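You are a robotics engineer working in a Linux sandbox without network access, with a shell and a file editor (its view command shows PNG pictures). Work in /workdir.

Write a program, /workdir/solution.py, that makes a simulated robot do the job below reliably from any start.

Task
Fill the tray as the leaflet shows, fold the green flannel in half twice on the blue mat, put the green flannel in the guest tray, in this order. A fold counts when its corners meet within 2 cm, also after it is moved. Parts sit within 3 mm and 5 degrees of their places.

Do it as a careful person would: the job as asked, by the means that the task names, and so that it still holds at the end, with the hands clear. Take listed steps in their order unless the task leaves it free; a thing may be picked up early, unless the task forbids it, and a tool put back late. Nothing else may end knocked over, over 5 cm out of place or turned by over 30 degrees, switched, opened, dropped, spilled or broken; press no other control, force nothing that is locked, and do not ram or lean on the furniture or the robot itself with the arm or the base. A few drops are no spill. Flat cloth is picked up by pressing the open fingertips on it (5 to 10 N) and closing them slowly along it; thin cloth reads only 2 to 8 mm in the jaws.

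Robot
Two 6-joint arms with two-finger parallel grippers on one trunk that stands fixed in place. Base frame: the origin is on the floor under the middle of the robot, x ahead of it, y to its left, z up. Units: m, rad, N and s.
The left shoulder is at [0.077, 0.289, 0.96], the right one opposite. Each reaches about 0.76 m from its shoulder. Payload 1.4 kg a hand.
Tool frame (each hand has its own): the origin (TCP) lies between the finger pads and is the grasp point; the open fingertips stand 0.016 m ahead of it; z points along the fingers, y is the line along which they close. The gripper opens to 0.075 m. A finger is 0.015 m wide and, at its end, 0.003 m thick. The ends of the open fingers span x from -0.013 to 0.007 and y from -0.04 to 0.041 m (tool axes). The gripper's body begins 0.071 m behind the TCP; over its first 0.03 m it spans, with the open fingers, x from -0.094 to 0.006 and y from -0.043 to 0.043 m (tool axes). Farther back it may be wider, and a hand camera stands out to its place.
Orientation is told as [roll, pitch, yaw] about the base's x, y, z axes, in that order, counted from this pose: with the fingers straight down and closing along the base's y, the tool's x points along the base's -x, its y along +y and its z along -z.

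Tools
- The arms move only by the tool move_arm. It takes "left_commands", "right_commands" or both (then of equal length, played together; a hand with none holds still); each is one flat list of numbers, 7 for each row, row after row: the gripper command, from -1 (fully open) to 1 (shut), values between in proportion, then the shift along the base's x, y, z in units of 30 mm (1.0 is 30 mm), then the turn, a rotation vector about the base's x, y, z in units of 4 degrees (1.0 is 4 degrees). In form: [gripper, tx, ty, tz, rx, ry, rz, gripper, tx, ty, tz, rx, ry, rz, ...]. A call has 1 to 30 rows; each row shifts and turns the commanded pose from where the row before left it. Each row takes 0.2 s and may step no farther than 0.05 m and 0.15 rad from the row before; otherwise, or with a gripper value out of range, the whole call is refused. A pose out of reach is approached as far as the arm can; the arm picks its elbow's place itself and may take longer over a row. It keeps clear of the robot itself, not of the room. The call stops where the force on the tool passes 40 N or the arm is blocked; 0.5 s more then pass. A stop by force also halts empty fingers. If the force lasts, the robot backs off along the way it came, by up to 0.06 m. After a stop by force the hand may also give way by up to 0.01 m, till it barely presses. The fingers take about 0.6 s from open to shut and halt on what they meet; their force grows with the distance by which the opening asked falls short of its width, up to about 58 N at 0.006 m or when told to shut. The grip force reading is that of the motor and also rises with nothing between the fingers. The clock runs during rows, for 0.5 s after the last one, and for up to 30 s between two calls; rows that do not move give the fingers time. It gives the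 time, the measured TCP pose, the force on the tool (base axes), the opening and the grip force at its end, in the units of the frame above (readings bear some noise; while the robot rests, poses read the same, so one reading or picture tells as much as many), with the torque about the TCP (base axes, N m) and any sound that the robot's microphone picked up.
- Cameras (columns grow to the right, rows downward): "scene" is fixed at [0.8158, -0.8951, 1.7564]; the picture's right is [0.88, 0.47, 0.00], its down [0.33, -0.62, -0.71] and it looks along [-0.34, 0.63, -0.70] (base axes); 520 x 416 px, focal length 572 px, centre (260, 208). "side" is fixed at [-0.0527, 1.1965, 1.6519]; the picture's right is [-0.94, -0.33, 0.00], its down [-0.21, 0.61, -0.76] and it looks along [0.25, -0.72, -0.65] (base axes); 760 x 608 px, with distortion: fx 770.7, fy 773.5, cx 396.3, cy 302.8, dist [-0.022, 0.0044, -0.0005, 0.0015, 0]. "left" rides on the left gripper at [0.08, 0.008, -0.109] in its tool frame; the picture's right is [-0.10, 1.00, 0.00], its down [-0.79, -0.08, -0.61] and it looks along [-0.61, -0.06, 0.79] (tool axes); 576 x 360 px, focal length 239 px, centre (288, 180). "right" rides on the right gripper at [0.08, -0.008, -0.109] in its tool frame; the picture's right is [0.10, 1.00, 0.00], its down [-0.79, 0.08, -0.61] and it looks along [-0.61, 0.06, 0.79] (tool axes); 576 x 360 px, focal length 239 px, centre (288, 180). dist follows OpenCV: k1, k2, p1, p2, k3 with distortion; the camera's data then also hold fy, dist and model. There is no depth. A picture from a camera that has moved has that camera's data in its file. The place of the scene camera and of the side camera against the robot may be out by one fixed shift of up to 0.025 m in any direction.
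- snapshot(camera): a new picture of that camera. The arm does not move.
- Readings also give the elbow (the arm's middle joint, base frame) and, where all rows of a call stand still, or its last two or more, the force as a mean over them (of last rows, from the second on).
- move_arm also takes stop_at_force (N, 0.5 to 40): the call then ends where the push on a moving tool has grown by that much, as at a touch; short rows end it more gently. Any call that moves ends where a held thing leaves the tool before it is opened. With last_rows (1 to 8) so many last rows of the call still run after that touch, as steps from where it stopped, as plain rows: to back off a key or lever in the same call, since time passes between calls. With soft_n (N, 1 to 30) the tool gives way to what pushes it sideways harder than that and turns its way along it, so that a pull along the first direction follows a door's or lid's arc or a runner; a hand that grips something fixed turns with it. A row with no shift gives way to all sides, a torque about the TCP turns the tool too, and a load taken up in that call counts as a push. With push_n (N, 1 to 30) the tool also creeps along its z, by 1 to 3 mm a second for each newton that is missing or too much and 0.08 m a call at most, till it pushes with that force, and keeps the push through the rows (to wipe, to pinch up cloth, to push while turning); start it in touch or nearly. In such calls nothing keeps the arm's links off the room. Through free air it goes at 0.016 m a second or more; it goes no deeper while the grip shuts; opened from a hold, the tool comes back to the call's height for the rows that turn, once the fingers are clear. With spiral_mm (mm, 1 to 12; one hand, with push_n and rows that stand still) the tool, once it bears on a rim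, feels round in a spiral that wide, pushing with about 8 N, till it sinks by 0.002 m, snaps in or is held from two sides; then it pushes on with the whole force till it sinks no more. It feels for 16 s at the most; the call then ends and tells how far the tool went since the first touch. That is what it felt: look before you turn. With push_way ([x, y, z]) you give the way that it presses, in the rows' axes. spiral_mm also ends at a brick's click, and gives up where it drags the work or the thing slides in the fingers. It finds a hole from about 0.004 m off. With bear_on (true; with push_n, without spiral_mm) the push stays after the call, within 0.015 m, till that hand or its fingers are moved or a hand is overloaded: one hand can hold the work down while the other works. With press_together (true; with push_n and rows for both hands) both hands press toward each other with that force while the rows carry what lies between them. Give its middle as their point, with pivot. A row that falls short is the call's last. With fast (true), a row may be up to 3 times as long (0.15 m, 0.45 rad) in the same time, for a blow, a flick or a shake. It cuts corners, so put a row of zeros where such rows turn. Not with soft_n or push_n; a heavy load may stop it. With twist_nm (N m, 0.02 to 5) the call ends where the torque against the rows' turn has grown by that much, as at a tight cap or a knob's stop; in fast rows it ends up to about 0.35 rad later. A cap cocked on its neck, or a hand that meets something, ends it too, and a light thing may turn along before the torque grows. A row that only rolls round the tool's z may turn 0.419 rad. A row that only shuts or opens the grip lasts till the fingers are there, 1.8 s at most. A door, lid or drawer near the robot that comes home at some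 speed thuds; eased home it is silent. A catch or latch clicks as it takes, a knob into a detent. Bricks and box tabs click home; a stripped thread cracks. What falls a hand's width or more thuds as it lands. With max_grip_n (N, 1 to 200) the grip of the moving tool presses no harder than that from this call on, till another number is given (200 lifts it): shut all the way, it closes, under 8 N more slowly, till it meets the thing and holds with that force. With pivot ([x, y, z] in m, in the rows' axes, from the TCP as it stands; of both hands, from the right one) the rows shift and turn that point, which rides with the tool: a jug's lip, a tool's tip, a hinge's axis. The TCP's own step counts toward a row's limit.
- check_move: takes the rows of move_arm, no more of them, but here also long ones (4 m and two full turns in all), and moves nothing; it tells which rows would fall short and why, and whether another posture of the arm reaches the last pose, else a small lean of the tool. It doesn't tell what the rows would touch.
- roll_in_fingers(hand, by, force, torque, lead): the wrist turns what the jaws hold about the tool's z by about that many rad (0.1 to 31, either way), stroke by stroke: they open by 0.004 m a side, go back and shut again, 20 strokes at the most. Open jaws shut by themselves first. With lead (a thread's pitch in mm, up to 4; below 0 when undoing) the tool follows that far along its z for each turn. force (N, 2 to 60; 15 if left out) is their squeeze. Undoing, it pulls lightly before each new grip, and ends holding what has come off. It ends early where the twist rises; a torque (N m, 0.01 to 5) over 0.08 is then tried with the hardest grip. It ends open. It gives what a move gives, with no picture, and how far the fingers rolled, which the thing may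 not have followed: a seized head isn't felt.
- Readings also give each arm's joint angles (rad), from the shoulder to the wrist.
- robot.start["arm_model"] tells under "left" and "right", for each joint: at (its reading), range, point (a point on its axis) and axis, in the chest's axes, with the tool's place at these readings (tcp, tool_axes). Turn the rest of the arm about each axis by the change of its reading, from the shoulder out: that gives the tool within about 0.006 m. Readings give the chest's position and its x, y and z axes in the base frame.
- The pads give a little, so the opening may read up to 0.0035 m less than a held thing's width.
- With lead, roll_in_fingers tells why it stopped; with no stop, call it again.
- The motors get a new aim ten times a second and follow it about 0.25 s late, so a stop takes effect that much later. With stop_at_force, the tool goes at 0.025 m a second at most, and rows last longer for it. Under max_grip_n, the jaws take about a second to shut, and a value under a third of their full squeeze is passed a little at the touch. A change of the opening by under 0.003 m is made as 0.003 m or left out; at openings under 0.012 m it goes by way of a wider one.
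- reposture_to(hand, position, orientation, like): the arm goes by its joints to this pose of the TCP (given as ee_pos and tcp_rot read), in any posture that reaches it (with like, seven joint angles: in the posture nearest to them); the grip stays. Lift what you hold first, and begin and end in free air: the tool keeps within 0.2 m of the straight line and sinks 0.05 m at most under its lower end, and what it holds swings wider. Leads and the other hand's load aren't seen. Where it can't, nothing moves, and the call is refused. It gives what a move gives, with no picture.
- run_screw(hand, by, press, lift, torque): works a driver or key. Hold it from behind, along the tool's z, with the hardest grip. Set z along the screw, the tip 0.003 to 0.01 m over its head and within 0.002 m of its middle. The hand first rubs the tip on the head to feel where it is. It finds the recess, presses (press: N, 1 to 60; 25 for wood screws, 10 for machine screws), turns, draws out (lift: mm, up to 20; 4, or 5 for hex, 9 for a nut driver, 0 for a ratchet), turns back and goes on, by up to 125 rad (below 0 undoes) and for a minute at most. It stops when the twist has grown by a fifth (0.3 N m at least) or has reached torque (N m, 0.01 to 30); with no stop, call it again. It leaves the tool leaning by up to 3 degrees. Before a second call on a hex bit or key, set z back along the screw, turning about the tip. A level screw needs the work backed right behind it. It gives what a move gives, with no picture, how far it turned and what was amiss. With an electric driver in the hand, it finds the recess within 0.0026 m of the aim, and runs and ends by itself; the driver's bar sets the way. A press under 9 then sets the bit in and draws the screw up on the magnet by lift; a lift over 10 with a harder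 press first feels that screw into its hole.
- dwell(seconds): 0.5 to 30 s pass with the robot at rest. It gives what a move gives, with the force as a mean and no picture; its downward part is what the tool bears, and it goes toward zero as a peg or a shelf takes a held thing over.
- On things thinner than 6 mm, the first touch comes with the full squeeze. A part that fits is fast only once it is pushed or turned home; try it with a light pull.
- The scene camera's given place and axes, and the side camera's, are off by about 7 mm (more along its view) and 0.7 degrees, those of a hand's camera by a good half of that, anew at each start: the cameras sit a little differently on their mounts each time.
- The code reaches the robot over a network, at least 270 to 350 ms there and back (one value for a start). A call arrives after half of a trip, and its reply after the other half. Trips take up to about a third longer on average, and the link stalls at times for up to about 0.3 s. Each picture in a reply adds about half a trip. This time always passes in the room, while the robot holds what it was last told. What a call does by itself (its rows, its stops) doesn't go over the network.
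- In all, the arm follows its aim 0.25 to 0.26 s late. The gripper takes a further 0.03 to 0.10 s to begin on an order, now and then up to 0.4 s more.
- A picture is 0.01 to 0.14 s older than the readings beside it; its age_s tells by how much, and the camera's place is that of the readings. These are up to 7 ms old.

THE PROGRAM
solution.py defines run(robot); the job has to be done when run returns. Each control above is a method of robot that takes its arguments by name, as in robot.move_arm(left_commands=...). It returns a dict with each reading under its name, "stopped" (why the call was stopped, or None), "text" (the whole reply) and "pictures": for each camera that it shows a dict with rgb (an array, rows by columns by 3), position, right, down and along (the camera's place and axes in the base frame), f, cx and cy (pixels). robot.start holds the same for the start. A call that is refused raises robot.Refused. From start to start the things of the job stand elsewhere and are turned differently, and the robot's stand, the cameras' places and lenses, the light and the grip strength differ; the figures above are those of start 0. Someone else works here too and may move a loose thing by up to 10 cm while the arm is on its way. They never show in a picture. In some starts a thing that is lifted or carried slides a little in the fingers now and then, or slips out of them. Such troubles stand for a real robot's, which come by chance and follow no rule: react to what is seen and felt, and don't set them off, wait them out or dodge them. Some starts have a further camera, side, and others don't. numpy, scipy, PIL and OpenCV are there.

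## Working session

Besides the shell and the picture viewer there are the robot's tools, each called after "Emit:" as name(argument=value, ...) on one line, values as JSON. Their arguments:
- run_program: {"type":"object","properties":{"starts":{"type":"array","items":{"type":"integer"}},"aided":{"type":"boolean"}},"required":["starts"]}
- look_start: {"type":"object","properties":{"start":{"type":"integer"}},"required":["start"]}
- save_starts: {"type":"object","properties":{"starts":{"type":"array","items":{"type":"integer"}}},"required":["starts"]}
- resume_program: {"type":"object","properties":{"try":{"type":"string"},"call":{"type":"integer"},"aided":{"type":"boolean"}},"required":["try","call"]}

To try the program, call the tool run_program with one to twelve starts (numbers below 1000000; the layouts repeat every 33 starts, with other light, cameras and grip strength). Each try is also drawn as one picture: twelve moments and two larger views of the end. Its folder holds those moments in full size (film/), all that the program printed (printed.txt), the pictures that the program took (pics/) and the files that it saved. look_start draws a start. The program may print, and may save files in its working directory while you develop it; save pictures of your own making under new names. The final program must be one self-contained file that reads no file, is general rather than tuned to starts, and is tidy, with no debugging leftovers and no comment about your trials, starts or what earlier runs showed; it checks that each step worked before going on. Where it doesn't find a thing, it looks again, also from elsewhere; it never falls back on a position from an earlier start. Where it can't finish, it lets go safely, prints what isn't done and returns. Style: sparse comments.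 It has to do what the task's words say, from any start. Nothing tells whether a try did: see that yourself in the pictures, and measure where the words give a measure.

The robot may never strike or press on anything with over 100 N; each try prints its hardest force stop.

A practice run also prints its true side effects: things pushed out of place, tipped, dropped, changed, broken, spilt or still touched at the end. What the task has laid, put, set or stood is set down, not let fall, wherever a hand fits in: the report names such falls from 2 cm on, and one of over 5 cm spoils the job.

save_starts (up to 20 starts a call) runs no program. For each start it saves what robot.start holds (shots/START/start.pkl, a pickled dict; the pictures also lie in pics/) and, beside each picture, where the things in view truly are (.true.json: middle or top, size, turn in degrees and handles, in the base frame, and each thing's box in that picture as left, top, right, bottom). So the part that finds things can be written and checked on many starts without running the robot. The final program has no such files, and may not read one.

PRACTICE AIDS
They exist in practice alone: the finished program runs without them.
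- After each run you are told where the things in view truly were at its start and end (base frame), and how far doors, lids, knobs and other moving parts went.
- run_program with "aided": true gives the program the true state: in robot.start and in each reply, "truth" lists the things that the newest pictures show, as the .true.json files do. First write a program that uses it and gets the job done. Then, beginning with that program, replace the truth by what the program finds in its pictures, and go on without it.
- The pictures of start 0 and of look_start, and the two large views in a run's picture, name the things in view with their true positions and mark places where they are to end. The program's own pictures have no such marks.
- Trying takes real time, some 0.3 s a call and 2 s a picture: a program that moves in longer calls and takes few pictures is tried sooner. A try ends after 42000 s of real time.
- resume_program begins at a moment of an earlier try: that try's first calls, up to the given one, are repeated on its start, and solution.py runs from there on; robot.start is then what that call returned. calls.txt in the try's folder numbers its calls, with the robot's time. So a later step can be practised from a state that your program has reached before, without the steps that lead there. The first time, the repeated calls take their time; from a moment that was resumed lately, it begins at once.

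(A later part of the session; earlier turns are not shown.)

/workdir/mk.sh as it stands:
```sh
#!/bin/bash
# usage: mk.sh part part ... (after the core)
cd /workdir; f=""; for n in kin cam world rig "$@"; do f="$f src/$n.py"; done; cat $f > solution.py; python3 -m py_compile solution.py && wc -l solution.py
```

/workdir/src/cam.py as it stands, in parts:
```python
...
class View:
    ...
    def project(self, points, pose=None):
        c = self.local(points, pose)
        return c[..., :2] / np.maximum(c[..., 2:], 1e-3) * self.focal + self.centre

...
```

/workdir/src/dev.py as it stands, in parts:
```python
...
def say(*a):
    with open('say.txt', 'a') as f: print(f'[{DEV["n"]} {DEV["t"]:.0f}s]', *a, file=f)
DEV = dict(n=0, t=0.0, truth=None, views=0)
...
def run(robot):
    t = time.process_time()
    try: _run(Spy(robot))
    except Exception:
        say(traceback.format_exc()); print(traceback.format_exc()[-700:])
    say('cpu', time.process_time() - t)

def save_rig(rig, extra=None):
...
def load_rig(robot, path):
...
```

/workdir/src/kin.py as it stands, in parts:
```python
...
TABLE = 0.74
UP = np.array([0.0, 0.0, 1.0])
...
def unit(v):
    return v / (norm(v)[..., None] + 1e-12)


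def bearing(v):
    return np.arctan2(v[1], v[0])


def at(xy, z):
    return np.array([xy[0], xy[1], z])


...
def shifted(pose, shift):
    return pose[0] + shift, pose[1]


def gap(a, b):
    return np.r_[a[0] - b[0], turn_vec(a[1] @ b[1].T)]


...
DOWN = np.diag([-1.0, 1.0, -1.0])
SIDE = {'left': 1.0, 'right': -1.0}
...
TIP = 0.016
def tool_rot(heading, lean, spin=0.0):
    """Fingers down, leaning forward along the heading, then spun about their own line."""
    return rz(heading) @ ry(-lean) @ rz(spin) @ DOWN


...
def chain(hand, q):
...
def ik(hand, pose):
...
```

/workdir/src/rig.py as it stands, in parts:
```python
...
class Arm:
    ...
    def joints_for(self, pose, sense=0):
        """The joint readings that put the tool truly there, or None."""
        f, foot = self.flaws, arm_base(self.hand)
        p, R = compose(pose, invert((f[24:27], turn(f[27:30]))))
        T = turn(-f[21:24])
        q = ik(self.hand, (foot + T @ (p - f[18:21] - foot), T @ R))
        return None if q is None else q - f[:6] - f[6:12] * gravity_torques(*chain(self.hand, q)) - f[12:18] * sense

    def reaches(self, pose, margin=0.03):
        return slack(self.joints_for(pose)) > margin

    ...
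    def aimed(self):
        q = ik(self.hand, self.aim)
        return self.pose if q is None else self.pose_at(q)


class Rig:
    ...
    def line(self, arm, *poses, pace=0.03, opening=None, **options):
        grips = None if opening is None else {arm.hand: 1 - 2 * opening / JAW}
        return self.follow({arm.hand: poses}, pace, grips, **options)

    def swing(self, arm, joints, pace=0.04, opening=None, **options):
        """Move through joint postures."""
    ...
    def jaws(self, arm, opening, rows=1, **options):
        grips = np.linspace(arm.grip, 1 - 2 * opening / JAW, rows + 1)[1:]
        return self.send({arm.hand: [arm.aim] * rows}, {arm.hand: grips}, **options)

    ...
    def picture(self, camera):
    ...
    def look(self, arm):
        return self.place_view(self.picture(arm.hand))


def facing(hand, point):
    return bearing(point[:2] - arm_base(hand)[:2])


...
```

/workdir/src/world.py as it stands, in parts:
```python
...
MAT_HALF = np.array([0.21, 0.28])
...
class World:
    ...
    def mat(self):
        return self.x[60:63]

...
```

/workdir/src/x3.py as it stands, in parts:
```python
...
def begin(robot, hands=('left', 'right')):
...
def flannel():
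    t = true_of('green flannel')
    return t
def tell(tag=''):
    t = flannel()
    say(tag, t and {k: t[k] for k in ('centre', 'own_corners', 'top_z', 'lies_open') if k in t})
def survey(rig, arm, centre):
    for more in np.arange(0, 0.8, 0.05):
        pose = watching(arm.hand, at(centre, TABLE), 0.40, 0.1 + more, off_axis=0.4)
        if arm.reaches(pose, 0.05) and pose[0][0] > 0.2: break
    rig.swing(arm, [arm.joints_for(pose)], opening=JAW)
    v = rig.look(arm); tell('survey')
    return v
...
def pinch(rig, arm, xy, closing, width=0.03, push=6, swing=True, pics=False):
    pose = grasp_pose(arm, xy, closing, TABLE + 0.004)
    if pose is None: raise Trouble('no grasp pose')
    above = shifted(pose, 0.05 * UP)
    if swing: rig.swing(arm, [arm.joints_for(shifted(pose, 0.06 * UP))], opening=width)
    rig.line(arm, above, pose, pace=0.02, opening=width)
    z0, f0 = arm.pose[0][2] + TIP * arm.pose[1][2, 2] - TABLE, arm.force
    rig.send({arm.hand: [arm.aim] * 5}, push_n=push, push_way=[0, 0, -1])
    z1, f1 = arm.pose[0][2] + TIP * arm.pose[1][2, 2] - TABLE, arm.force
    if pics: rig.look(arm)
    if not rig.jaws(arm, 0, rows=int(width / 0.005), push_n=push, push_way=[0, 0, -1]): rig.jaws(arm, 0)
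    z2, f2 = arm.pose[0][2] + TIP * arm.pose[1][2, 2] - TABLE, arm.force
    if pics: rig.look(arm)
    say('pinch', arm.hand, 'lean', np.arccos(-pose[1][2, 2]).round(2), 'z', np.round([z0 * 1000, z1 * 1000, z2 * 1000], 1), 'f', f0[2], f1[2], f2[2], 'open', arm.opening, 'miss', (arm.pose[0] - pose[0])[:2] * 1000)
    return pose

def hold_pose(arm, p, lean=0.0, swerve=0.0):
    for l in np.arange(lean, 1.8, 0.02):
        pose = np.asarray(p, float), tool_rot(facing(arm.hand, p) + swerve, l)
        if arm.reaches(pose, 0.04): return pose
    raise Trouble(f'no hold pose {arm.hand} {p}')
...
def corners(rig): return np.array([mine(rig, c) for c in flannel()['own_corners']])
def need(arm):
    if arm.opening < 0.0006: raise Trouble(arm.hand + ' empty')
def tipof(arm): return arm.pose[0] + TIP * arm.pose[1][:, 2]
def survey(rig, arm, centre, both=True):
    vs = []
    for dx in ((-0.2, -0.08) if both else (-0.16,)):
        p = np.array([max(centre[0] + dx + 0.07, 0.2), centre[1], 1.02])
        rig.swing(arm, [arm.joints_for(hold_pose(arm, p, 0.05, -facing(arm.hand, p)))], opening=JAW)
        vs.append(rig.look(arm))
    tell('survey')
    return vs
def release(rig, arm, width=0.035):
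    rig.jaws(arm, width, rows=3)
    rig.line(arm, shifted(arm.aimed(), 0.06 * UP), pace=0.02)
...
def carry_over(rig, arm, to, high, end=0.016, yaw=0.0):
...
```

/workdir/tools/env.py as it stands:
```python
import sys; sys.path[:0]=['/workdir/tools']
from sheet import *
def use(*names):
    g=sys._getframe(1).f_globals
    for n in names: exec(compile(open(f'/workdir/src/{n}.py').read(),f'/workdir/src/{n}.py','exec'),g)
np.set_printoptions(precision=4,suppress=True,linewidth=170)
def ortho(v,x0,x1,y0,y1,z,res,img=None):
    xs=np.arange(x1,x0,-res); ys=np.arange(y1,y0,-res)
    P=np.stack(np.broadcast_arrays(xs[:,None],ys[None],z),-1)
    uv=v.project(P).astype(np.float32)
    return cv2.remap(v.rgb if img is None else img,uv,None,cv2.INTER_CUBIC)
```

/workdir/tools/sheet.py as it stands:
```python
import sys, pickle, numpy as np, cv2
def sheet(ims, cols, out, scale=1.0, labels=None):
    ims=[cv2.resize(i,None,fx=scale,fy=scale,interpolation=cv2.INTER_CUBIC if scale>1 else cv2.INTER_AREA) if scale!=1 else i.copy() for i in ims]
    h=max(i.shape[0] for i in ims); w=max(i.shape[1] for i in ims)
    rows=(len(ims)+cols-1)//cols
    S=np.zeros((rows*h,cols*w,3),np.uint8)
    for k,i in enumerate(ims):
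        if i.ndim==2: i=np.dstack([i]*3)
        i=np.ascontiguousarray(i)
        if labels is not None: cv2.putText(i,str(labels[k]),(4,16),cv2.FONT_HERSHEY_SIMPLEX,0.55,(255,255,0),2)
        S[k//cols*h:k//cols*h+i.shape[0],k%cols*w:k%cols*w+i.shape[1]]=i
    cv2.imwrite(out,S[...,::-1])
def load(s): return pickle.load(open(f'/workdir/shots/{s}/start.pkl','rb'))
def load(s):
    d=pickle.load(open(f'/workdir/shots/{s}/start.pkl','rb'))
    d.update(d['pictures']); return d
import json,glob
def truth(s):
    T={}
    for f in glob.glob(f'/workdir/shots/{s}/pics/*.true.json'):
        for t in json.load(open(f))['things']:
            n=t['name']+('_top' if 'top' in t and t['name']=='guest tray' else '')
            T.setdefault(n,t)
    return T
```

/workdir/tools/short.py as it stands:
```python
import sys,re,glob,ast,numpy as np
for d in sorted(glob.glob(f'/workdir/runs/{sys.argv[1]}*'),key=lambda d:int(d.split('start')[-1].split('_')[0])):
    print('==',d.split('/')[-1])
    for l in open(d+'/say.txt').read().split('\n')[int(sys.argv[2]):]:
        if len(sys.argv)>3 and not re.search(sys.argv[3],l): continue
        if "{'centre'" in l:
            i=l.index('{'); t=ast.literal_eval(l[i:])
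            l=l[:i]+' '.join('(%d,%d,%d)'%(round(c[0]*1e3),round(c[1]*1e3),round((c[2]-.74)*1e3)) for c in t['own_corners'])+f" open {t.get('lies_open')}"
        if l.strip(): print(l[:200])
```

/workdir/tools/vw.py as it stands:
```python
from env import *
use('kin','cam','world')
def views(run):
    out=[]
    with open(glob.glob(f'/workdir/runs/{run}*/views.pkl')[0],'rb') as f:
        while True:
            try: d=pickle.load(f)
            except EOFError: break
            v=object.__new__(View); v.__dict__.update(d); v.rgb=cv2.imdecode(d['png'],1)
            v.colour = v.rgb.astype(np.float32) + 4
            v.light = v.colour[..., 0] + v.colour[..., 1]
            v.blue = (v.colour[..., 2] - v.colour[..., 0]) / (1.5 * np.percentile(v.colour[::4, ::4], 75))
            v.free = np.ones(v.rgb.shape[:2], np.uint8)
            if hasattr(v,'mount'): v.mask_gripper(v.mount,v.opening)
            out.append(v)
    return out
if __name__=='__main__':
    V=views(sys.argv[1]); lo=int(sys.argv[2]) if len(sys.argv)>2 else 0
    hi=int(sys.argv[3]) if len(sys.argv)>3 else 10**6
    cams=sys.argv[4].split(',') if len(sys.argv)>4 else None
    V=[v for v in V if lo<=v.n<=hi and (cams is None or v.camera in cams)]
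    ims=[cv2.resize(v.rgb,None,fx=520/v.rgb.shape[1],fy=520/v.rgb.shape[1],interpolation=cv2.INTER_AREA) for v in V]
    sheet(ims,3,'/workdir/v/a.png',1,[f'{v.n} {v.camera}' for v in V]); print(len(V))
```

```bash
cd /workdir; sed -i 's/say(traceback.format_exc()); print(traceback.format_exc()\[-700:\])/say(traceback.format_exc())/' src/dev.py; cd tools; cat > c4.py <<'E'
from vw import *
ims=[];lab=[]
for s,ns in ((0,(57,59,68,69)),(10,(56,58,67,68)),(10,(72,74,76,82)),(23,(56,58,61,68))):
    V=views(f'011_start{s}/'[:-1] if s!=1 else '011_start1')
    for n in ns:
        v=min(V,key=lambda v:abs(v.n-n))
        im=v.rgb
        if v.camera=='scene':
            c=v.project(np.array([.42,.33,.85])).astype(int); x=np.clip(c[0]-110,0,300); y=np.clip(c[1]-70,0,276); im=im[y:y+140,x:x+220]
        ims.append(cv2.resize(im,(400,250),interpolation=cv2.INTER_AREA if v.camera!='scene' else cv2.INTER_CUBIC)); lab.append(f'{s}:{v.n}')
sheet(ims,4,'/workdir/v/a.png',1,lab)
E
sed -i "s#glob.glob(f'/workdir/runs/{run}\*/views.pkl')\[0\]#(glob.glob(f'/workdir/runs/{run}/views.pkl') or glob.glob(f'/workdir/runs/{run}*/views.pkl'))[0]#" vw.py; python3 c4.py
```

```text
(no output)
```

View /workdir/v/a.png

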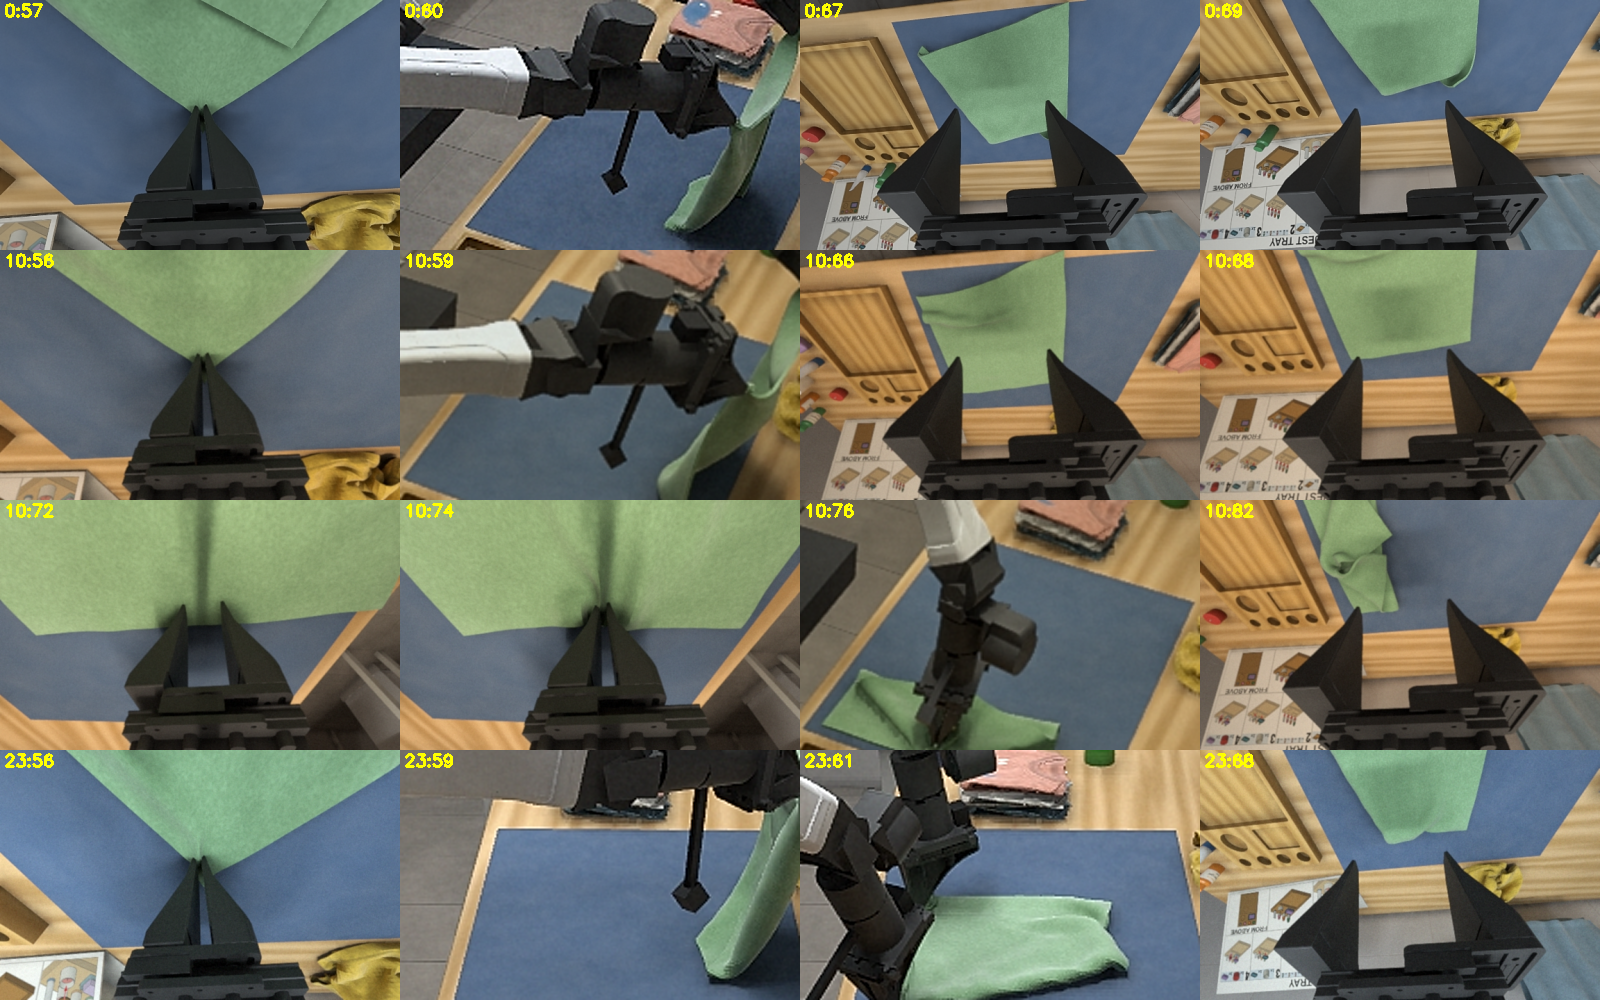

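```bash
cd /workdir
cat >> src/x3.py <<'E'
def resume(robot, path):
    rig, DEV['tray'] = load_rig(robot, '/workdir/runs/' + path)
    rig.picture('scene')
    return rig, rig.arms['left'], rig.arms['right']
def drag(rig, arm, by, lift=0.012):
    p = arm.aimed()
    rig.line(arm, shifted(p, lift * UP), shifted(p, at(by, lift)), shifted(p, at(by, 0.004)), pace=0.02)
def square(rig):
    cs = corners(rig)[:, :2]; order = np.argsort(cs[:, 1])
    return [c[np.argsort(c[:, 0])] for c in (cs[order[:2]], cs[order[2:]])]
E
cat > src/x6.py <<'E'

def run(robot):
    rig, L, R = resume(robot, '011_start10/rig_68.pkl')
    lo, hi = square(rig)
    # pull far right, then near right
    pinch(rig, L, lo[1] + [-0.02, 0.025], 0.8); need(L)
    drag(rig, L, [0.035, 0.0]); release(rig, L); rig.picture('scene'); tell('1')
    lo, hi = square(rig)
    pinch(rig, L, lo[0] + [0.02, 0.025], -0.8); need(L)
    drag(rig, L, [-0.015, -0.015]); release(rig, L)
    survey(rig, L, np.array([0.42, 0.33]))
    save_rig(rig, DEV['tray'])
    lo, hi = square(rig)
    way = unit(lo.mean(0) - hi.mean(0))
    pinch(rig, L, hi.mean(0) + way * 0.025, bearing(way), width=0.06, pics=True); need(L)
    p = L.aimed()
    rig.line(L, shifted(p, at(way * 0.04, 0.06))); rig.look(L); rig.picture('scene'); tell('up')
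    carry_over(rig, L, lo.mean(0) - way * 0.012, 0.1)
    rig.picture('scene'); tell('carried')
    release(rig, L, 0.05)
    survey(rig, L, np.array([0.42, 0.3]), False)
E
./mk.sh x3 x6 dev
```

```text
1095 solution.py
```

Emit:
resume_program(try="011_start10", call=68, aided=true)

```text
start 10: the program ran to its end; ended at 178 s after 5 calls; force stops 0; side effects: face towel is still touched; picture: runs/012_start10/film.png
truly, at the start (base frame, m): green mini bottle middle [0.602, -0.314, 0.781], turned -179.0 degrees; orange mini bottle middle [0.532, -0.281, 0.781], turned 100.0 degrees; pink mini bottle middle [0.293, -0.266, 0.781], turned -176.0 degrees; mini toothpaste middle [0.406, -0.165, 0.782], turned 78.0 degrees; teal dish middle [0.247, -0.172, 0.749], turned -66.0 degrees; lilac soap middle [0.341, -0.172, 0.751], turned -158.0 degrees; china pot middle [0.466, -0.261, 0.762], turned -29.0 degrees; red votive candle middle [0.522, -0.183, 0.754], turned 86.0 degrees; bamboo lid middle [0.228, -0.276, 0.753], turned -104.0 degrees; green flannel middle [0.469, 0.302, 0.764], its own corners [[0.552, 0.327, 0.744], [0.474, 0.277, 0.743], [0.534, 0.274, 0.76], [0.374, 0.419, 0.745]], 21% lying open; blue mat top [0.43, 0.425, 0.74], turned 90.0 degrees; guest tray top [0.348, 0.0, 0.748], turned -90.0 degrees; guest tray middle [0.405, 0.0, 0.754], turned -90.0 degrees
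truly, at the end (base frame, m): green mini bottle middle [0.602, -0.314, 0.781], turned -179.0 degrees; orange mini bottle middle [0.532, -0.281, 0.781], turned 100.0 degrees; pink mini bottle middle [0.293, -0.266, 0.781], turned -176.0 degrees; mini toothpaste middle [0.406, -0.165, 0.782], turned 78.0 degrees; teal dish middle [0.247, -0.172, 0.749], turned -66.0 degrees; lilac soap middle [0.341, -0.172, 0.751], turned -158.0 degrees; china pot middle [0.466, -0.261, 0.762], turned -29.0 degrees; red votive candle middle [0.522, -0.183, 0.754], turned 86.0 degrees; bamboo lid middle [0.228, -0.276, 0.753], turned -104.0 degrees; green flannel middle [0.391, 0.327, 0.744], its own corners [[0.209, 0.455, 0.743], [0.265, 0.158, 0.743], [0.56, 0.186, 0.743], [0.526, 0.496, 0.743]], 94% lying open; blue mat top [0.43, 0.425, 0.74], turned 90.0 degrees; guest tray top [0.348, 0.0, 0.748], turned -90.0 degrees; guest tray middle [0.405, 0.0, 0.754], turned -90.0 degrees; leaflet middle [0.764, -0.058, 0.873], turned -92.0 degrees; yellow t-shirt middle [0.732, 0.585, 0.764], its own corners (two of the hem, then the upper outer ends) [[0.706, 0.537, 0.742], [0.675, 0.603, 0.742], [0.701, 0.633, 0.741], [0.789, 0.506, 0.746]], the middle of its top edge [0.728, 0.636, 0.75], 26% lying open
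```

```bash
cd /workdir; ls runs; python3 tools/short.py 012 0; cd tools; python3 vw.py 012 76
```

```text
003_start0
004_start0
004_start10
004_start2
005_start15
006_start10
007_start0
008_start0
009_start0
009_start3
010_start0
010_start3
010_start31
011_start0
011_start1
011_start10
011_start18
011_start23
011_start27
011_start3
011_start31
011_start5
012_start10
== 012_start10
[73 178s] pinch left lean 0.0 z [5.8 4.  2.6] f 2.0 5.6 9.0 open 0.0 miss [-0.0139  1.3575]
[73 178s] Traceback (most recent call last):
  File "solution.py", line 1068, in run
    try: _run(Spy(robot))
         ~~~~^^^^^^^^^^^^
  File "solution.py", line 1016, in run
    pinch(rig, L, lo[1] + [-0.02, 0.025], 0.8); need(L)
                                                ~~~~^^^
  File "solution.py", line 927, in need
    if arm.opening < 0.0006: raise Trouble(arm.hand + ' empty')
                             ^^^^^^^^^^^^^^^^^^^^^^^^^^^^^^^^^^
<run_path>.Trouble: left empty
[73 178s] cpu 0.08168708599999996Traceback (most recent call last):
  File "/workdir/tools/vw.py", line 23, in <module>
    sheet(ims,3,'/workdir/v/a.png',1,[f'{v.n} {v.camera}' for v in V]); print(len(V))
    ~~~~~^^^^^^^^^^^^^^^^^^^^^^^^^^^^^^^^^^^^^^^^^^^^^^^^^^^^^^^^^^^^^
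  File "/workdir/tools/sheet.py", line 4, in sheet
    h=max(i.shape[0] for i in ims); w=max(i.shape[1] for i in ims)
ValueError: max() iterable argument is empty
```

```bash
cd /workdir
python3 - <<'E'
s=open('/workdir/src/x3.py').read()
s=s.replace("rows=int(width / 0.005), push_n","rows=min(8, int(width / 0.005)), push_n")
open('/workdir/src/x3.py','w').write(s)
E
cat > src/x6.py <<'E'

def run(robot):
    rig, L, R = resume(robot, '011_start10/rig_68.pkl')
    for name, k in [(n, k) for n in 'abcd' for k in (2, 3, 1)]:
        cs = corners(rig)[:, :2]; c = cs[k]
        e1, e2 = unit(cs[(k + 1) % 4] - c), unit(cs[k - 1] - c); b = unit(e1 + e2)
        if name == 'a': xy, closing, w = c + 0.022 * b, bearing(b), 0.06
        if name == 'b': xy, closing, w = c + 0.018 * e1 + 0.012 * e2, bearing(e1), 0.055
        if name == 'c': xy, closing, w = c + 0.035 * b, bearing(b) + np.pi / 2, 0.075
        if name == 'd': xy, closing, w = c + 0.018 * e2 + 0.012 * e1, bearing(e2), 0.055
        pose = pinch(rig, L, xy, closing, w, swing=True)
        p = L.aimed()
        rig.line(L, shifted(p, 0.04 * UP)); rig.look(L)
        rel = (corners(rig)[k] - tipof(L))
        say(name, k, 'held', L.opening, 'corner rel tip (b, perp, z)', np.round([rel[:2] @ b * 1000, np.cross(b, rel[:2]) * 1000, rel[2] * 1000]))
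        rig.line(L, shifted(pose, at(-0.008 * b, 0.008)), pace=0.02)
        release(rig, L, 0.05); rig.look(L)
        rel = corners(rig)[k] - at(c, 0.743)
        say('   after', np.round([rel[:2] @ b * 1000, np.cross(b, rel[:2]) * 1000, rel[2] * 1000]), flannel()['lies_open'])
    survey(rig, L, np.array([0.42, 0.33]))
    save_rig(rig, DEV['tray'])
E
./mk.sh x3 x6 dev
```

```text
1095 solution.py
```

Emit:
resume_program(try="011_start10", call=68, aided=true)

```text
start 10: the program ran to its end; ended at 380 s after 79 calls; force stops 0; side effects: face towel is still touched; picture: runs/013_start10/film.png
truly, at the start (base frame, m): green mini bottle middle [0.602, -0.314, 0.781], turned -179.0 degrees; orange mini bottle middle [0.532, -0.281, 0.781], turned 100.0 degrees; pink mini bottle middle [0.293, -0.266, 0.781], turned -176.0 degrees; mini toothpaste middle [0.406, -0.165, 0.782], turned 78.0 degrees; teal dish middle [0.247, -0.172, 0.749], turned -66.0 degrees; lilac soap middle [0.341, -0.172, 0.751], turned -158.0 degrees; china pot middle [0.466, -0.261, 0.762], turned -29.0 degrees; red votive candle middle [0.522, -0.183, 0.754], turned 86.0 degrees; bamboo lid middle [0.228, -0.276, 0.753], turned -104.0 degrees; green flannel middle [0.469, 0.302, 0.764], its own corners [[0.552, 0.327, 0.744], [0.474, 0.277, 0.743], [0.534, 0.274, 0.76], [0.374, 0.419, 0.745]], 21% lying open; blue mat top [0.43, 0.425, 0.74], turned 90.0 degrees; guest tray top [0.348, 0.0, 0.748], turned -90.0 degrees; guest tray middle [0.405, 0.0, 0.754], turned -90.0 degrees
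truly, at the end (base frame, m): green mini bottle middle [0.602, -0.314, 0.781], turned -179.0 degrees; orange mini bottle middle [0.532, -0.281, 0.781], turned 100.0 degrees; pink mini bottle middle [0.293, -0.266, 0.781], turned -176.0 degrees; mini toothpaste middle [0.406, -0.165, 0.782], turned 78.0 degrees; teal dish middle [0.247, -0.172, 0.749], turned -66.0 degrees; lilac soap middle [0.341, -0.172, 0.751], turned -158.0 degrees; china pot middle [0.466, -0.261, 0.762], turned -29.0 degrees; red votive candle middle [0.522, -0.183, 0.754], turned 86.0 degrees; bamboo lid middle [0.228, -0.276, 0.753], turned -104.0 degrees; green flannel middle [0.403, 0.293, 0.744], its own corners [[0.274, 0.457, 0.743], [0.248, 0.14, 0.743], [0.558, 0.141, 0.743], [0.551, 0.434, 0.768]], 91% lying open; blue mat top [0.43, 0.425, 0.74], turned 90.0 degrees; guest tray top [0.348, 0.0, 0.748], turned -90.0 degrees; yellow t-shirt middle [0.732, 0.585, 0.764], its own corners (two of the hem, then the upper outer ends) [[0.706, 0.537, 0.742], [0.675, 0.603, 0.742], [0.701, 0.633, 0.741], [0.789, 0.506, 0.746]], the middle of its top edge [0.728, 0.636, 0.75], 26% lying open; guest tray middle [0.405, 0.0, 0.754], turned -90.0 degrees; folded cream t-shirt middle [0.399, 0.804, 0.77], turned -89.0 degrees; folded blue t-shirt middle [0.402, 0.808, 0.75], turned -91.0 degrees
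```

```bash
cd /workdir; python3 tools/short.py 013 0; cd tools; cat > c5.py <<'E'
from vw import *
V=[v for v in views(sys.argv[1]) if v.camera in('left','right') and int(sys.argv[2])<=v.n<=int(sys.argv[3])]
sheet([v.rgb[20:250,158:418] for v in V],6,'/workdir/v/a.png',1,[v.n for v in V])
E
python3 c5.py 013 0 999
```

```text
== 013_start10
[73 183s] pinch left lean 0.0 z [5.  3.4 2.4] f 1.7 4.4 8.5 open 0.0062 miss [-6.0733  1.5448]
[75 185s] a 2 held 0.0035 corner rel tip (b, perp, z) [ 1. -0. -0.]
[79 192s]    after [-26.  -2.   0.] 0.97
[83 212s] pinch left lean 0.0 z [3.2 2.9 2.3] f 8.2 7.8 9.1 open 0.0067 miss [-1.0923 -8.53  ]
[85 214s] a 3 held 0.004 corner rel tip (b, perp, z) [ 1. -6. -2.]
[89 221s]    after [-20.  -4.   0.] 1.0
[93 242s] pinch left lean 0.0 z [0.8 1.5 2.3] f 18.7 11.5 10.3 open 0.0079 miss [10.0437 13.1872]
[95 244s] a 1 held 0.0036 corner rel tip (b, perp, z) [ 1. -1.  1.]
[99 250s]    after [-21.  -4.   0.] 0.99
[103 266s] pinch left lean 0.1 z [6.3 5.6 2.9] f 3.8 6.0 8.6 open 0.0065 miss [-6.4541 -6.3909]
[105 267s] b 2 held 0.0039 corner rel tip (b, perp, z) [-12. -13.  -3.]
[109 274s]    after [-15.  -2.   0.] 1.0
[113 291s] pinch left lean 0.0 z [3.3 3.5 2.8] f 8.1 7.8 9.3 open 0.0055 miss [-5.1309 -5.1156]
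[115 293s] b 3 held 0.0053 corner rel tip (b, perp, z) [-6. -6.  3.]
[119 304s]    after [-18.   6.   0.] 0.98
[123 323s] pinch left lean 0.0 z [1.8 2.3 2.3] f 18.2 11.9 8.6 open 0.0039 miss [17.89    0.8237]
[125 324s] b 1 held 0.0039 corner rel tip (b, perp, z) [-6. -5.  7.]
[129 330s]    after [-18.  16.   0.] 0.98
[133 346s] pinch left lean 0.0 z [5.4 4.6 2.2] f 3.6 5.9 8.0 open 0.0077 miss [-4.9541  2.8429]
[135 348s] c 2 held 0.0046 corner rel tip (b, perp, z) [-44.  -6.  17.]
[139 356s]    after [-2. 27.  9.] 0.93
[143 372s] pinch left lean 0.0 z [3.9 4.1 2.3] f 8.6 7.3 9.5 open 0.0074 miss [-6.1885  0.1374]
[145 374s] c 3 held 0.0044 corner rel tip (b, perp, z) [-31.  -3.  26.]
[147 379s] Traceback (most recent call last):
  File "solution.py", line 1068, in run
    try: _run(Spy(robot))
         ~~~~^^^^^^^^^^^^
  File "solution.py", line 1027, in run
    release(rig, L, 0.05); rig.look(L)
    ~~~~~~~^^^^^^^^^^^^^^
  File "solution.py", line 939, in release
    rig.line(arm, shifted(arm.aimed(), 0.06 * UP), pace=0.02)
    ~~~~~~~~^^^^^^^^^^^^^^^^^^^^^^^^^^^^^^^^^^^^^^^^^^^^^^^^^
  File "solution.py", line 759, in line
    return self.follow({arm.hand: poses}, pace, grips, **options)
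           ~~~~~~~~~~~^^^^^^^^^^^^^^^^^^^^^^^^^^^^^^^^^^^^^^^^^^^
  File "solution.py", line 755, in follow
    return self.send({hand: [self.arms[hand].command_for(row[hand]) for row in rows] for hand in paths}, grips, rest, **options)
                             ~~~~~~~~~~~~~~~~~~~~~~~~~~~^^^^^^^^^^^
  File "solution.py", line 704, in command_for
    raise Trouble(f'the {self.hand} arm does not reach there')
<run_path>.Trouble: the left arm does not reach there
[147 379s] cpu 1.53468095
```

View /workdir/v/a.png

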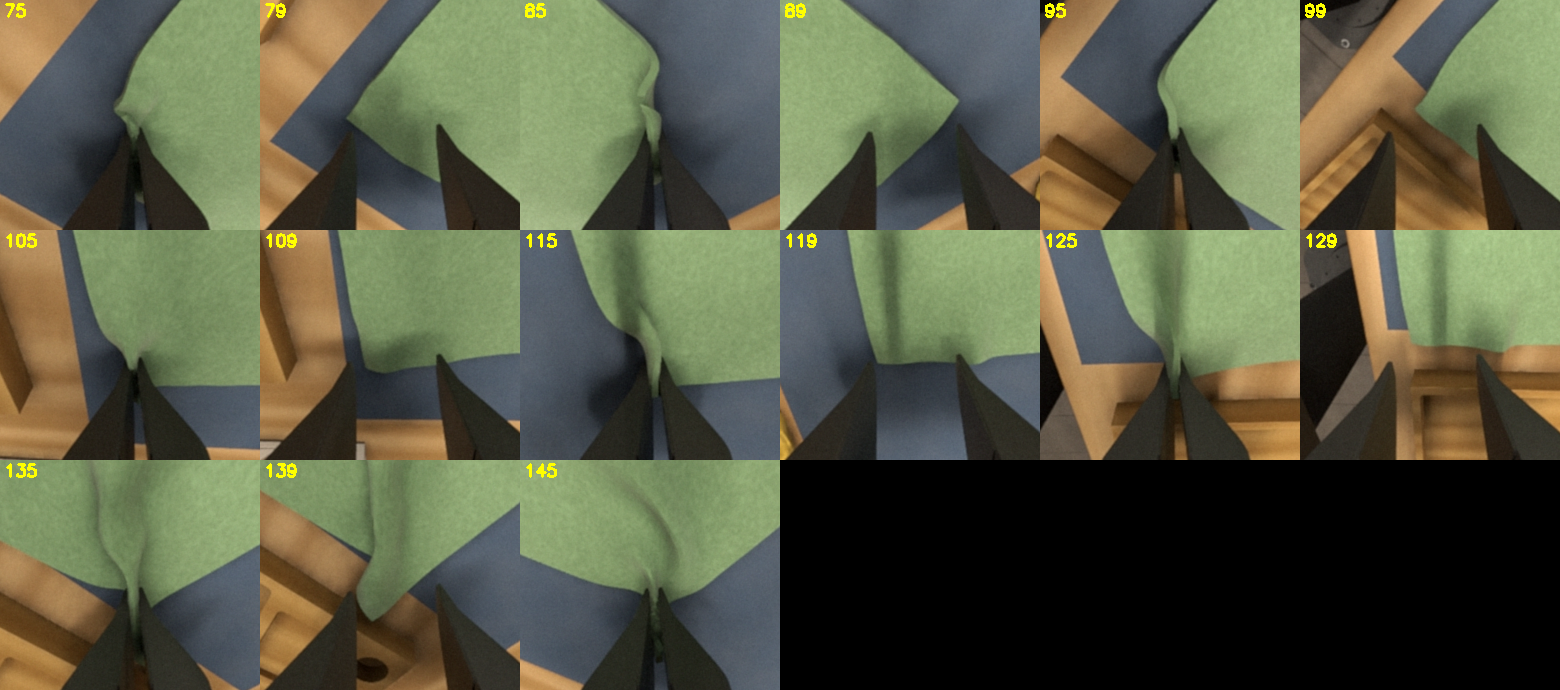

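```bash
cd /workdir
cd tools; cat > k1.py <<'E'
from env import *
use('kin')
import glob
for f in sorted(glob.glob('/workdir/runs/004*/log.pkl')):
    log=pickle.load(open(f,'rb'))
    if '0/' in f: print(log[0].keys(), {k:v for k,v in log[0]['read'].items() if 'left' in k}, log[0]['cmd'])
    for hand in SIDE:
        A=[];B=[]
        for d in log:
            if d['cam']!=hand: continue
            r=d['read']; cmd=d['cmd']
            if isinstance(cmd,dict): cmd=cmd[hand]
            read=np.array(r[hand+'_ee_pos']),Rot.from_euler('xyz',r[hand+'_tcp_rot']).as_matrix()@DOWN
            q=ik(hand,read); qc=ik(hand,cmd)
            if q is None or qc is None: continue
            tool,pts,ax=chain(hand,q)
            J=np.hstack([np.cross(ax,tool[0]-pts),ax])
            tau=-J@np.r_[r[hand+'_contact_force'],r[hand+'_torque']]
            A.append(qc-q);B.append(tau)
        A=np.array(A);B=np.array(B)
        K=(A*B).sum(0)/(A*A).sum(0)
        print(f[-18:-8],hand,len(A),'K',K.round(1),'rms dq',(A.std(0)*1000).round(1),'res tau',(B-A*K).std(0).round(3),'tau',B.std(0).round(2))
E
python3 k1.py
```

```text
dict_keys(['cam', 'tag', 'pic', 'truth', 'read', 'cmd']) {'left_ee_pos': [0.2515, 0.5518, 0.9815], 'left_tcp_rot': [0.0, -0.197, 0.801], 'left_contact_force': [1.0, 0.6, 0.8], 'left_torque': [0.02, 0.05, -0.01], 'left_opening': 0.075, 'left_grasp_force': 0.0, 'left_joint angles': [-0.916, 0.154, 0.0, 1.637, 1.155, 1.55, -0.113], 'left_elbow': [0.097, 0.348, 1.2212]} {'left': (array([0.25, 0.55, 0.98]), array([[-0.6828, -0.7174,  0.1384],
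       [-0.7031,  0.6967,  0.1425],
       [-0.1987, -0.    , -0.9801]])), 'right': (array([ 0.4398, -0.0666,  0.8902]), array([[-0.5171, -0.713 ,  0.4736],
       [-0.5258,  0.7012,  0.4816],
       [-0.6754, -0.    , -0.7374]]))}
004_start0 left 22 K [ -2.  -48.6  57.2 -37.3   2.8  11.9] rms dq [ 3.5  8.7 10.2  7.8  5.4  4.5] res tau [0.224 0.538 1.153 0.952 0.085 0.102] tau [0.22 0.68 1.28 1.   0.09 0.12]
004_start0 right 22 K [-19.5 -12.4  40.3 -32.8   8.2   1.1] rms dq [2.6 8.7 8.6 6.  6.  6.7] res tau [0.339 0.462 1.    0.808 0.114 0.072] tau [0.34 0.47 1.09 0.86 0.12 0.07]
dict_keys(['cam', 'tag', 'pic', 'truth', 'read', 'cmd']) {'left_ee_pos': [0.2531, 0.5482, 0.9798], 'left_tcp_rot': [0.005, -0.192, 0.801], 'left_contact_force': [0.7, 1.6, 0.7], 'left_torque': [0.05, 0.0, 0.02], 'left_opening': 0.075, 'left_grasp_force': 0.0, 'left_joint angles': [-0.904, 0.15, 0.0, 1.648, 1.152, 1.555, -0.101], 'left_elbow': [0.097, 0.3469, 1.2209]} {'left': (array([0.25, 0.55, 0.98]), array([[-0.6828, -0.7174,  0.1384],
       [-0.7031,  0.6967,  0.1425],
       [-0.1987, -0.    , -0.9801]])), 'right': (array([ 0.3947, -0.0712,  0.8902]), array([[-0.488 , -0.7497,  0.447 ],
       [-0.5528,  0.6618,  0.5064],
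       [-0.6754,  0.    , -0.7374]]))}
04_start10 left 22 K [ -5.9 -31.8  69.4 -60.9   3.5   5.7] rms dq [ 4.3  9.1 11.3  7.9  6.   5.7] res tau [0.275 0.462 1.136 0.83  0.104 0.081] tau [0.27 0.54 1.38 0.96 0.11 0.09]
04_start10 right 22 K [  5.7 -19.1  23.  -29.4  -0.2  -0.3] rms dq [3.7 7.7 9.9 8.5 4.4 4.4] res tau [0.22  0.314 0.819 0.557 0.09  0.075] tau [0.22 0.33 0.87 0.61 0.09 0.07]
004_start2 left 22 K [ 36.5 -32.9  41.7 -21.4  -4.1   4.2] rms dq [3.  8.1 9.5 8.  4.9 4.2] res tau [0.219 0.629 1.255 0.983 0.094 0.063] tau [0.24 0.68 1.34 1.01 0.1  0.07]
004_start2 right 22 K [ -7.7 -17.5  30.5 -24.9   4.    2. ] rms dq [ 4.1  8.3 10.3  7.1  4.   5. ] res tau [0.28  0.283 0.738 0.615 0.117 0.057] tau [0.28 0.32 0.8  0.64 0.12 0.06]
```

```bash
cd /workdir && cat > src/x7.py <<'E'

def run(robot):
    rig = begin(robot, ('left',))
    L = rig.arms['left']; log = []
    x0, y0 = rig.world.mat[:2] - MAT_HALF
    rig.swing(L, [L.joints_for(hold_pose(L, np.array([x0 + 0.1, y0 + 0.45, 0.95]), 0.1))], opening=0.05)
    def rec(tag, r): log.append((tag, L.aim, L.read, L.q, {k: v for k, v in r.items() if k.startswith('left') and k != 'left'}, L.pose))
    _c = rig.call
    last = {}
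    def c(*a, **k):
        r = _c(*a, **k); last['r'] = r; return r
    rig.call = c
    for xy, lean, swerve in (((x0 + 0.04, y0 + 0.45), 0, 0), ((x0 + 0.15, y0 + 0.47), 0.0, 1.2), ((x0 + 0.25, y0 + 0.47), 0.45, 0), ((x0 + 0.32, y0 + 0.45), 0.7, 0), ((x0 + 0.2, y0 + 0.47), 0.4, 0.6)):
        Rt = tool_rot(facing('left', np.array(xy)) + swerve, lean); pose = at(xy, TABLE) - TIP * Rt[:, 2], Rt
        if not L.reaches(shifted(pose, 0.04 * UP)): say('skip', xy); continue
        rig.line(L, shifted(L.aimed(), 0.03 * UP)); rig.line(L, shifted(pose, 0.04 * UP)); L.aim = L.aim
        for dz in (0.015, 0.008, 0.002, -0.003, -0.008, -0.013, -0.018, -0.024):
            if not rig.line(L, shifted(pose, dz * UP), pace=0.02, rest=2): break
            rec(dz, last['r']); say(dz, (L.pose[0] - pose[0]) * 1000, gap(L.pose, pose)[3:].round(3), L.force)
            if L.force[2] > 14: break
        rig.jaws(L, 0.02, 2); rec('closed', last['r']); say('closed', (L.pose[0] - pose[0]) * 1000, gap(L.pose, pose)[3:].round(3), L.force)
        rig.line(L, shifted(pose, 0.03 * UP), opening=0.05); rec('up', last['r'])
        say('up', (L.pose[0] - pose[0]) * 1000)
    pickle.dump(log, open('press.pkl', 'wb'))
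E
./mk.sh x3 x7 dev
```

```text
1098 solution.py
```

Emit:
run_program(starts=[4,12])

```text
start 4: the program ran to its end; ended at 137 s after 73 calls; force stops 0; side effects: none; picture: runs/014_start4/film.png
truly, at the start (base frame, m): green mini bottle middle [0.486, -0.259, 0.781], turned 156.0 degrees; orange mini bottle middle [0.667, -0.344, 0.781], turned 94.0 degrees; pink mini bottle middle [0.305, -0.247, 0.781], turned -176.0 degrees; mini toothpaste middle [0.657, -0.404, 0.782], turned -177.0 degrees; teal dish middle [0.395, -0.266, 0.749], turned 89.0 degrees; lilac soap middle [0.43, -0.352, 0.751], turned 29.0 degrees; china pot middle [0.601, -0.32, 0.762], turned 166.0 degrees; red votive candle middle [0.512, -0.409, 0.754], turned 168.0 degrees; bamboo lid middle [0.345, -0.372, 0.753], turned -112.0 degrees; green flannel middle [0.526, 0.157, 0.764], its own corners [[0.612, 0.175, 0.749], [0.527, 0.133, 0.743], [0.583, 0.119, 0.752], [0.439, 0.28, 0.743]], 21% lying open; blue mat top [0.48, 0.325, 0.74], turned 90.0 degrees; guest tray top [0.398, -0.1, 0.748], turned -90.0 degrees; guest tray middle [0.455, -0.1, 0.754], turned -90.0 degrees
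truly, at the end (base frame, m): green mini bottle middle [0.486, -0.259, 0.781], turned 156.0 degrees; orange mini bottle middle [0.667, -0.344, 0.781], turned 94.0 degrees; pink mini bottle middle [0.305, -0.247, 0.781], turned -176.0 degrees; mini toothpaste middle [0.657, -0.404, 0.782], turned -177.0 degrees; teal dish middle [0.395, -0.266, 0.749], turned 89.0 degrees; lilac soap middle [0.43, -0.352, 0.751], turned 29.0 degrees; china pot middle [0.601, -0.32, 0.762], turned 166.0 degrees; red votive candle middle [0.512, -0.409, 0.754], turned 168.0 degrees; bamboo lid middle [0.345, -0.372, 0.753], turned -112.0 degrees; green flannel middle [0.526, 0.157, 0.764], its own corners [[0.612, 0.175, 0.749], [0.527, 0.133, 0.743], [0.583, 0.119, 0.752], [0.439, 0.28, 0.743]], 21% lying open; blue mat top [0.48, 0.325, 0.74], turned 90.0 degrees; guest tray top [0.398, -0.1, 0.748], turned -90.0 degrees; folded cream t-shirt middle [0.449, 0.704, 0.77], turned -89.0 degrees; folded pink t-shirt middle [0.446, 0.711, 0.79], turned -90.0 degrees; folded blue t-shirt middle [0.453, 0.708, 0.75], turned -91.0 degrees; yellow t-shirt middle [0.783, 0.485, 0.764], its own corners (two of the hem, then the upper outer ends) [[0.757, 0.437, 0.742], [0.726, 0.503, 0.742], [0.752, 0.532, 0.741], [0.84, 0.406, 0.746]], the middle of its top edge [0.779, 0.535, 0.75], 26% lying open

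start 12: the program ran to its end; ended at 135 s after 73 calls; force stops 0; side effects: none; picture: runs/014_start12/film.png
truly, at the start (base frame, m): green mini bottle middle [0.662, -0.234, 0.781], turned 101.0 degrees; orange mini bottle middle [0.652, -0.401, 0.781], turned 58.0 degrees; pink mini bottle middle [0.419, -0.261, 0.781], turned -14.0 degrees; mini toothpaste middle [0.638, -0.32, 0.782], turned -108.0 degrees; teal dish middle [0.34, -0.301, 0.749], turned -118.0 degrees; lilac soap middle [0.525, -0.303, 0.751], turned 129.0 degrees; china pot middle [0.424, -0.345, 0.762], turned -96.0 degrees; red votive candle middle [0.583, -0.392, 0.754], turned 95.0 degrees; bamboo lid middle [0.342, -0.4, 0.753], turned -4.0 degrees; green flannel middle [0.451, 0.213, 0.764], its own corners [[0.535, 0.236, 0.745], [0.454, 0.188, 0.743], [0.514, 0.18, 0.757], [0.36, 0.333, 0.743]], 21% lying open; blue mat top [0.48, 0.325, 0.74], turned 90.0 degrees; guest tray top [0.398, -0.1, 0.748], turned -90.0 degrees; guest tray middle [0.455, -0.1, 0.754], turned -90.0 degrees
truly, at the end (base frame, m): green mini bottle middle [0.662, -0.234, 0.781], turned 101.0 degrees; orange mini bottle middle [0.652, -0.401, 0.781], turned 58.0 degrees; pink mini bottle middle [0.419, -0.261, 0.781], turned -14.0 degrees; mini toothpaste middle [0.638, -0.32, 0.782], turned -108.0 degrees; teal dish middle [0.34, -0.301, 0.749], turned -118.0 degrees; lilac soap middle [0.525, -0.303, 0.751], turned 129.0 degrees; china pot middle [0.424, -0.345, 0.762], turned -96.0 degrees; red votive candle middle [0.583, -0.392, 0.754], turned 95.0 degrees; bamboo lid middle [0.342, -0.4, 0.753], turned -4.0 degrees; green flannel middle [0.451, 0.213, 0.764],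 its own corners [[0.535, 0.236, 0.745], [0.454, 0.188, 0.743], [0.514, 0.18, 0.757], [0.36, 0.333, 0.743]], 21% lying open; blue mat top [0.48, 0.325, 0.74], turned 90.0 degrees; guest tray top [0.398, -0.1, 0.748], turned -90.0 degrees; folded cream t-shirt middle [0.449, 0.704, 0.77], turned -89.0 degrees; folded pink t-shirt middle [0.446, 0.711, 0.79], turned -90.0 degrees; folded blue t-shirt middle [0.453, 0.708, 0.75], turned -91.0 degrees; yellow t-shirt middle [0.783, 0.485, 0.764], its own corners (two of the hem, then the upper outer ends) [[0.757, 0.437, 0.742], [0.726, 0.503, 0.742], [0.752, 0.532, 0.741], [0.84, 0.406, 0.746]], the middle of its top edge [0.779, 0.535, 0.75], 26% lying open
```

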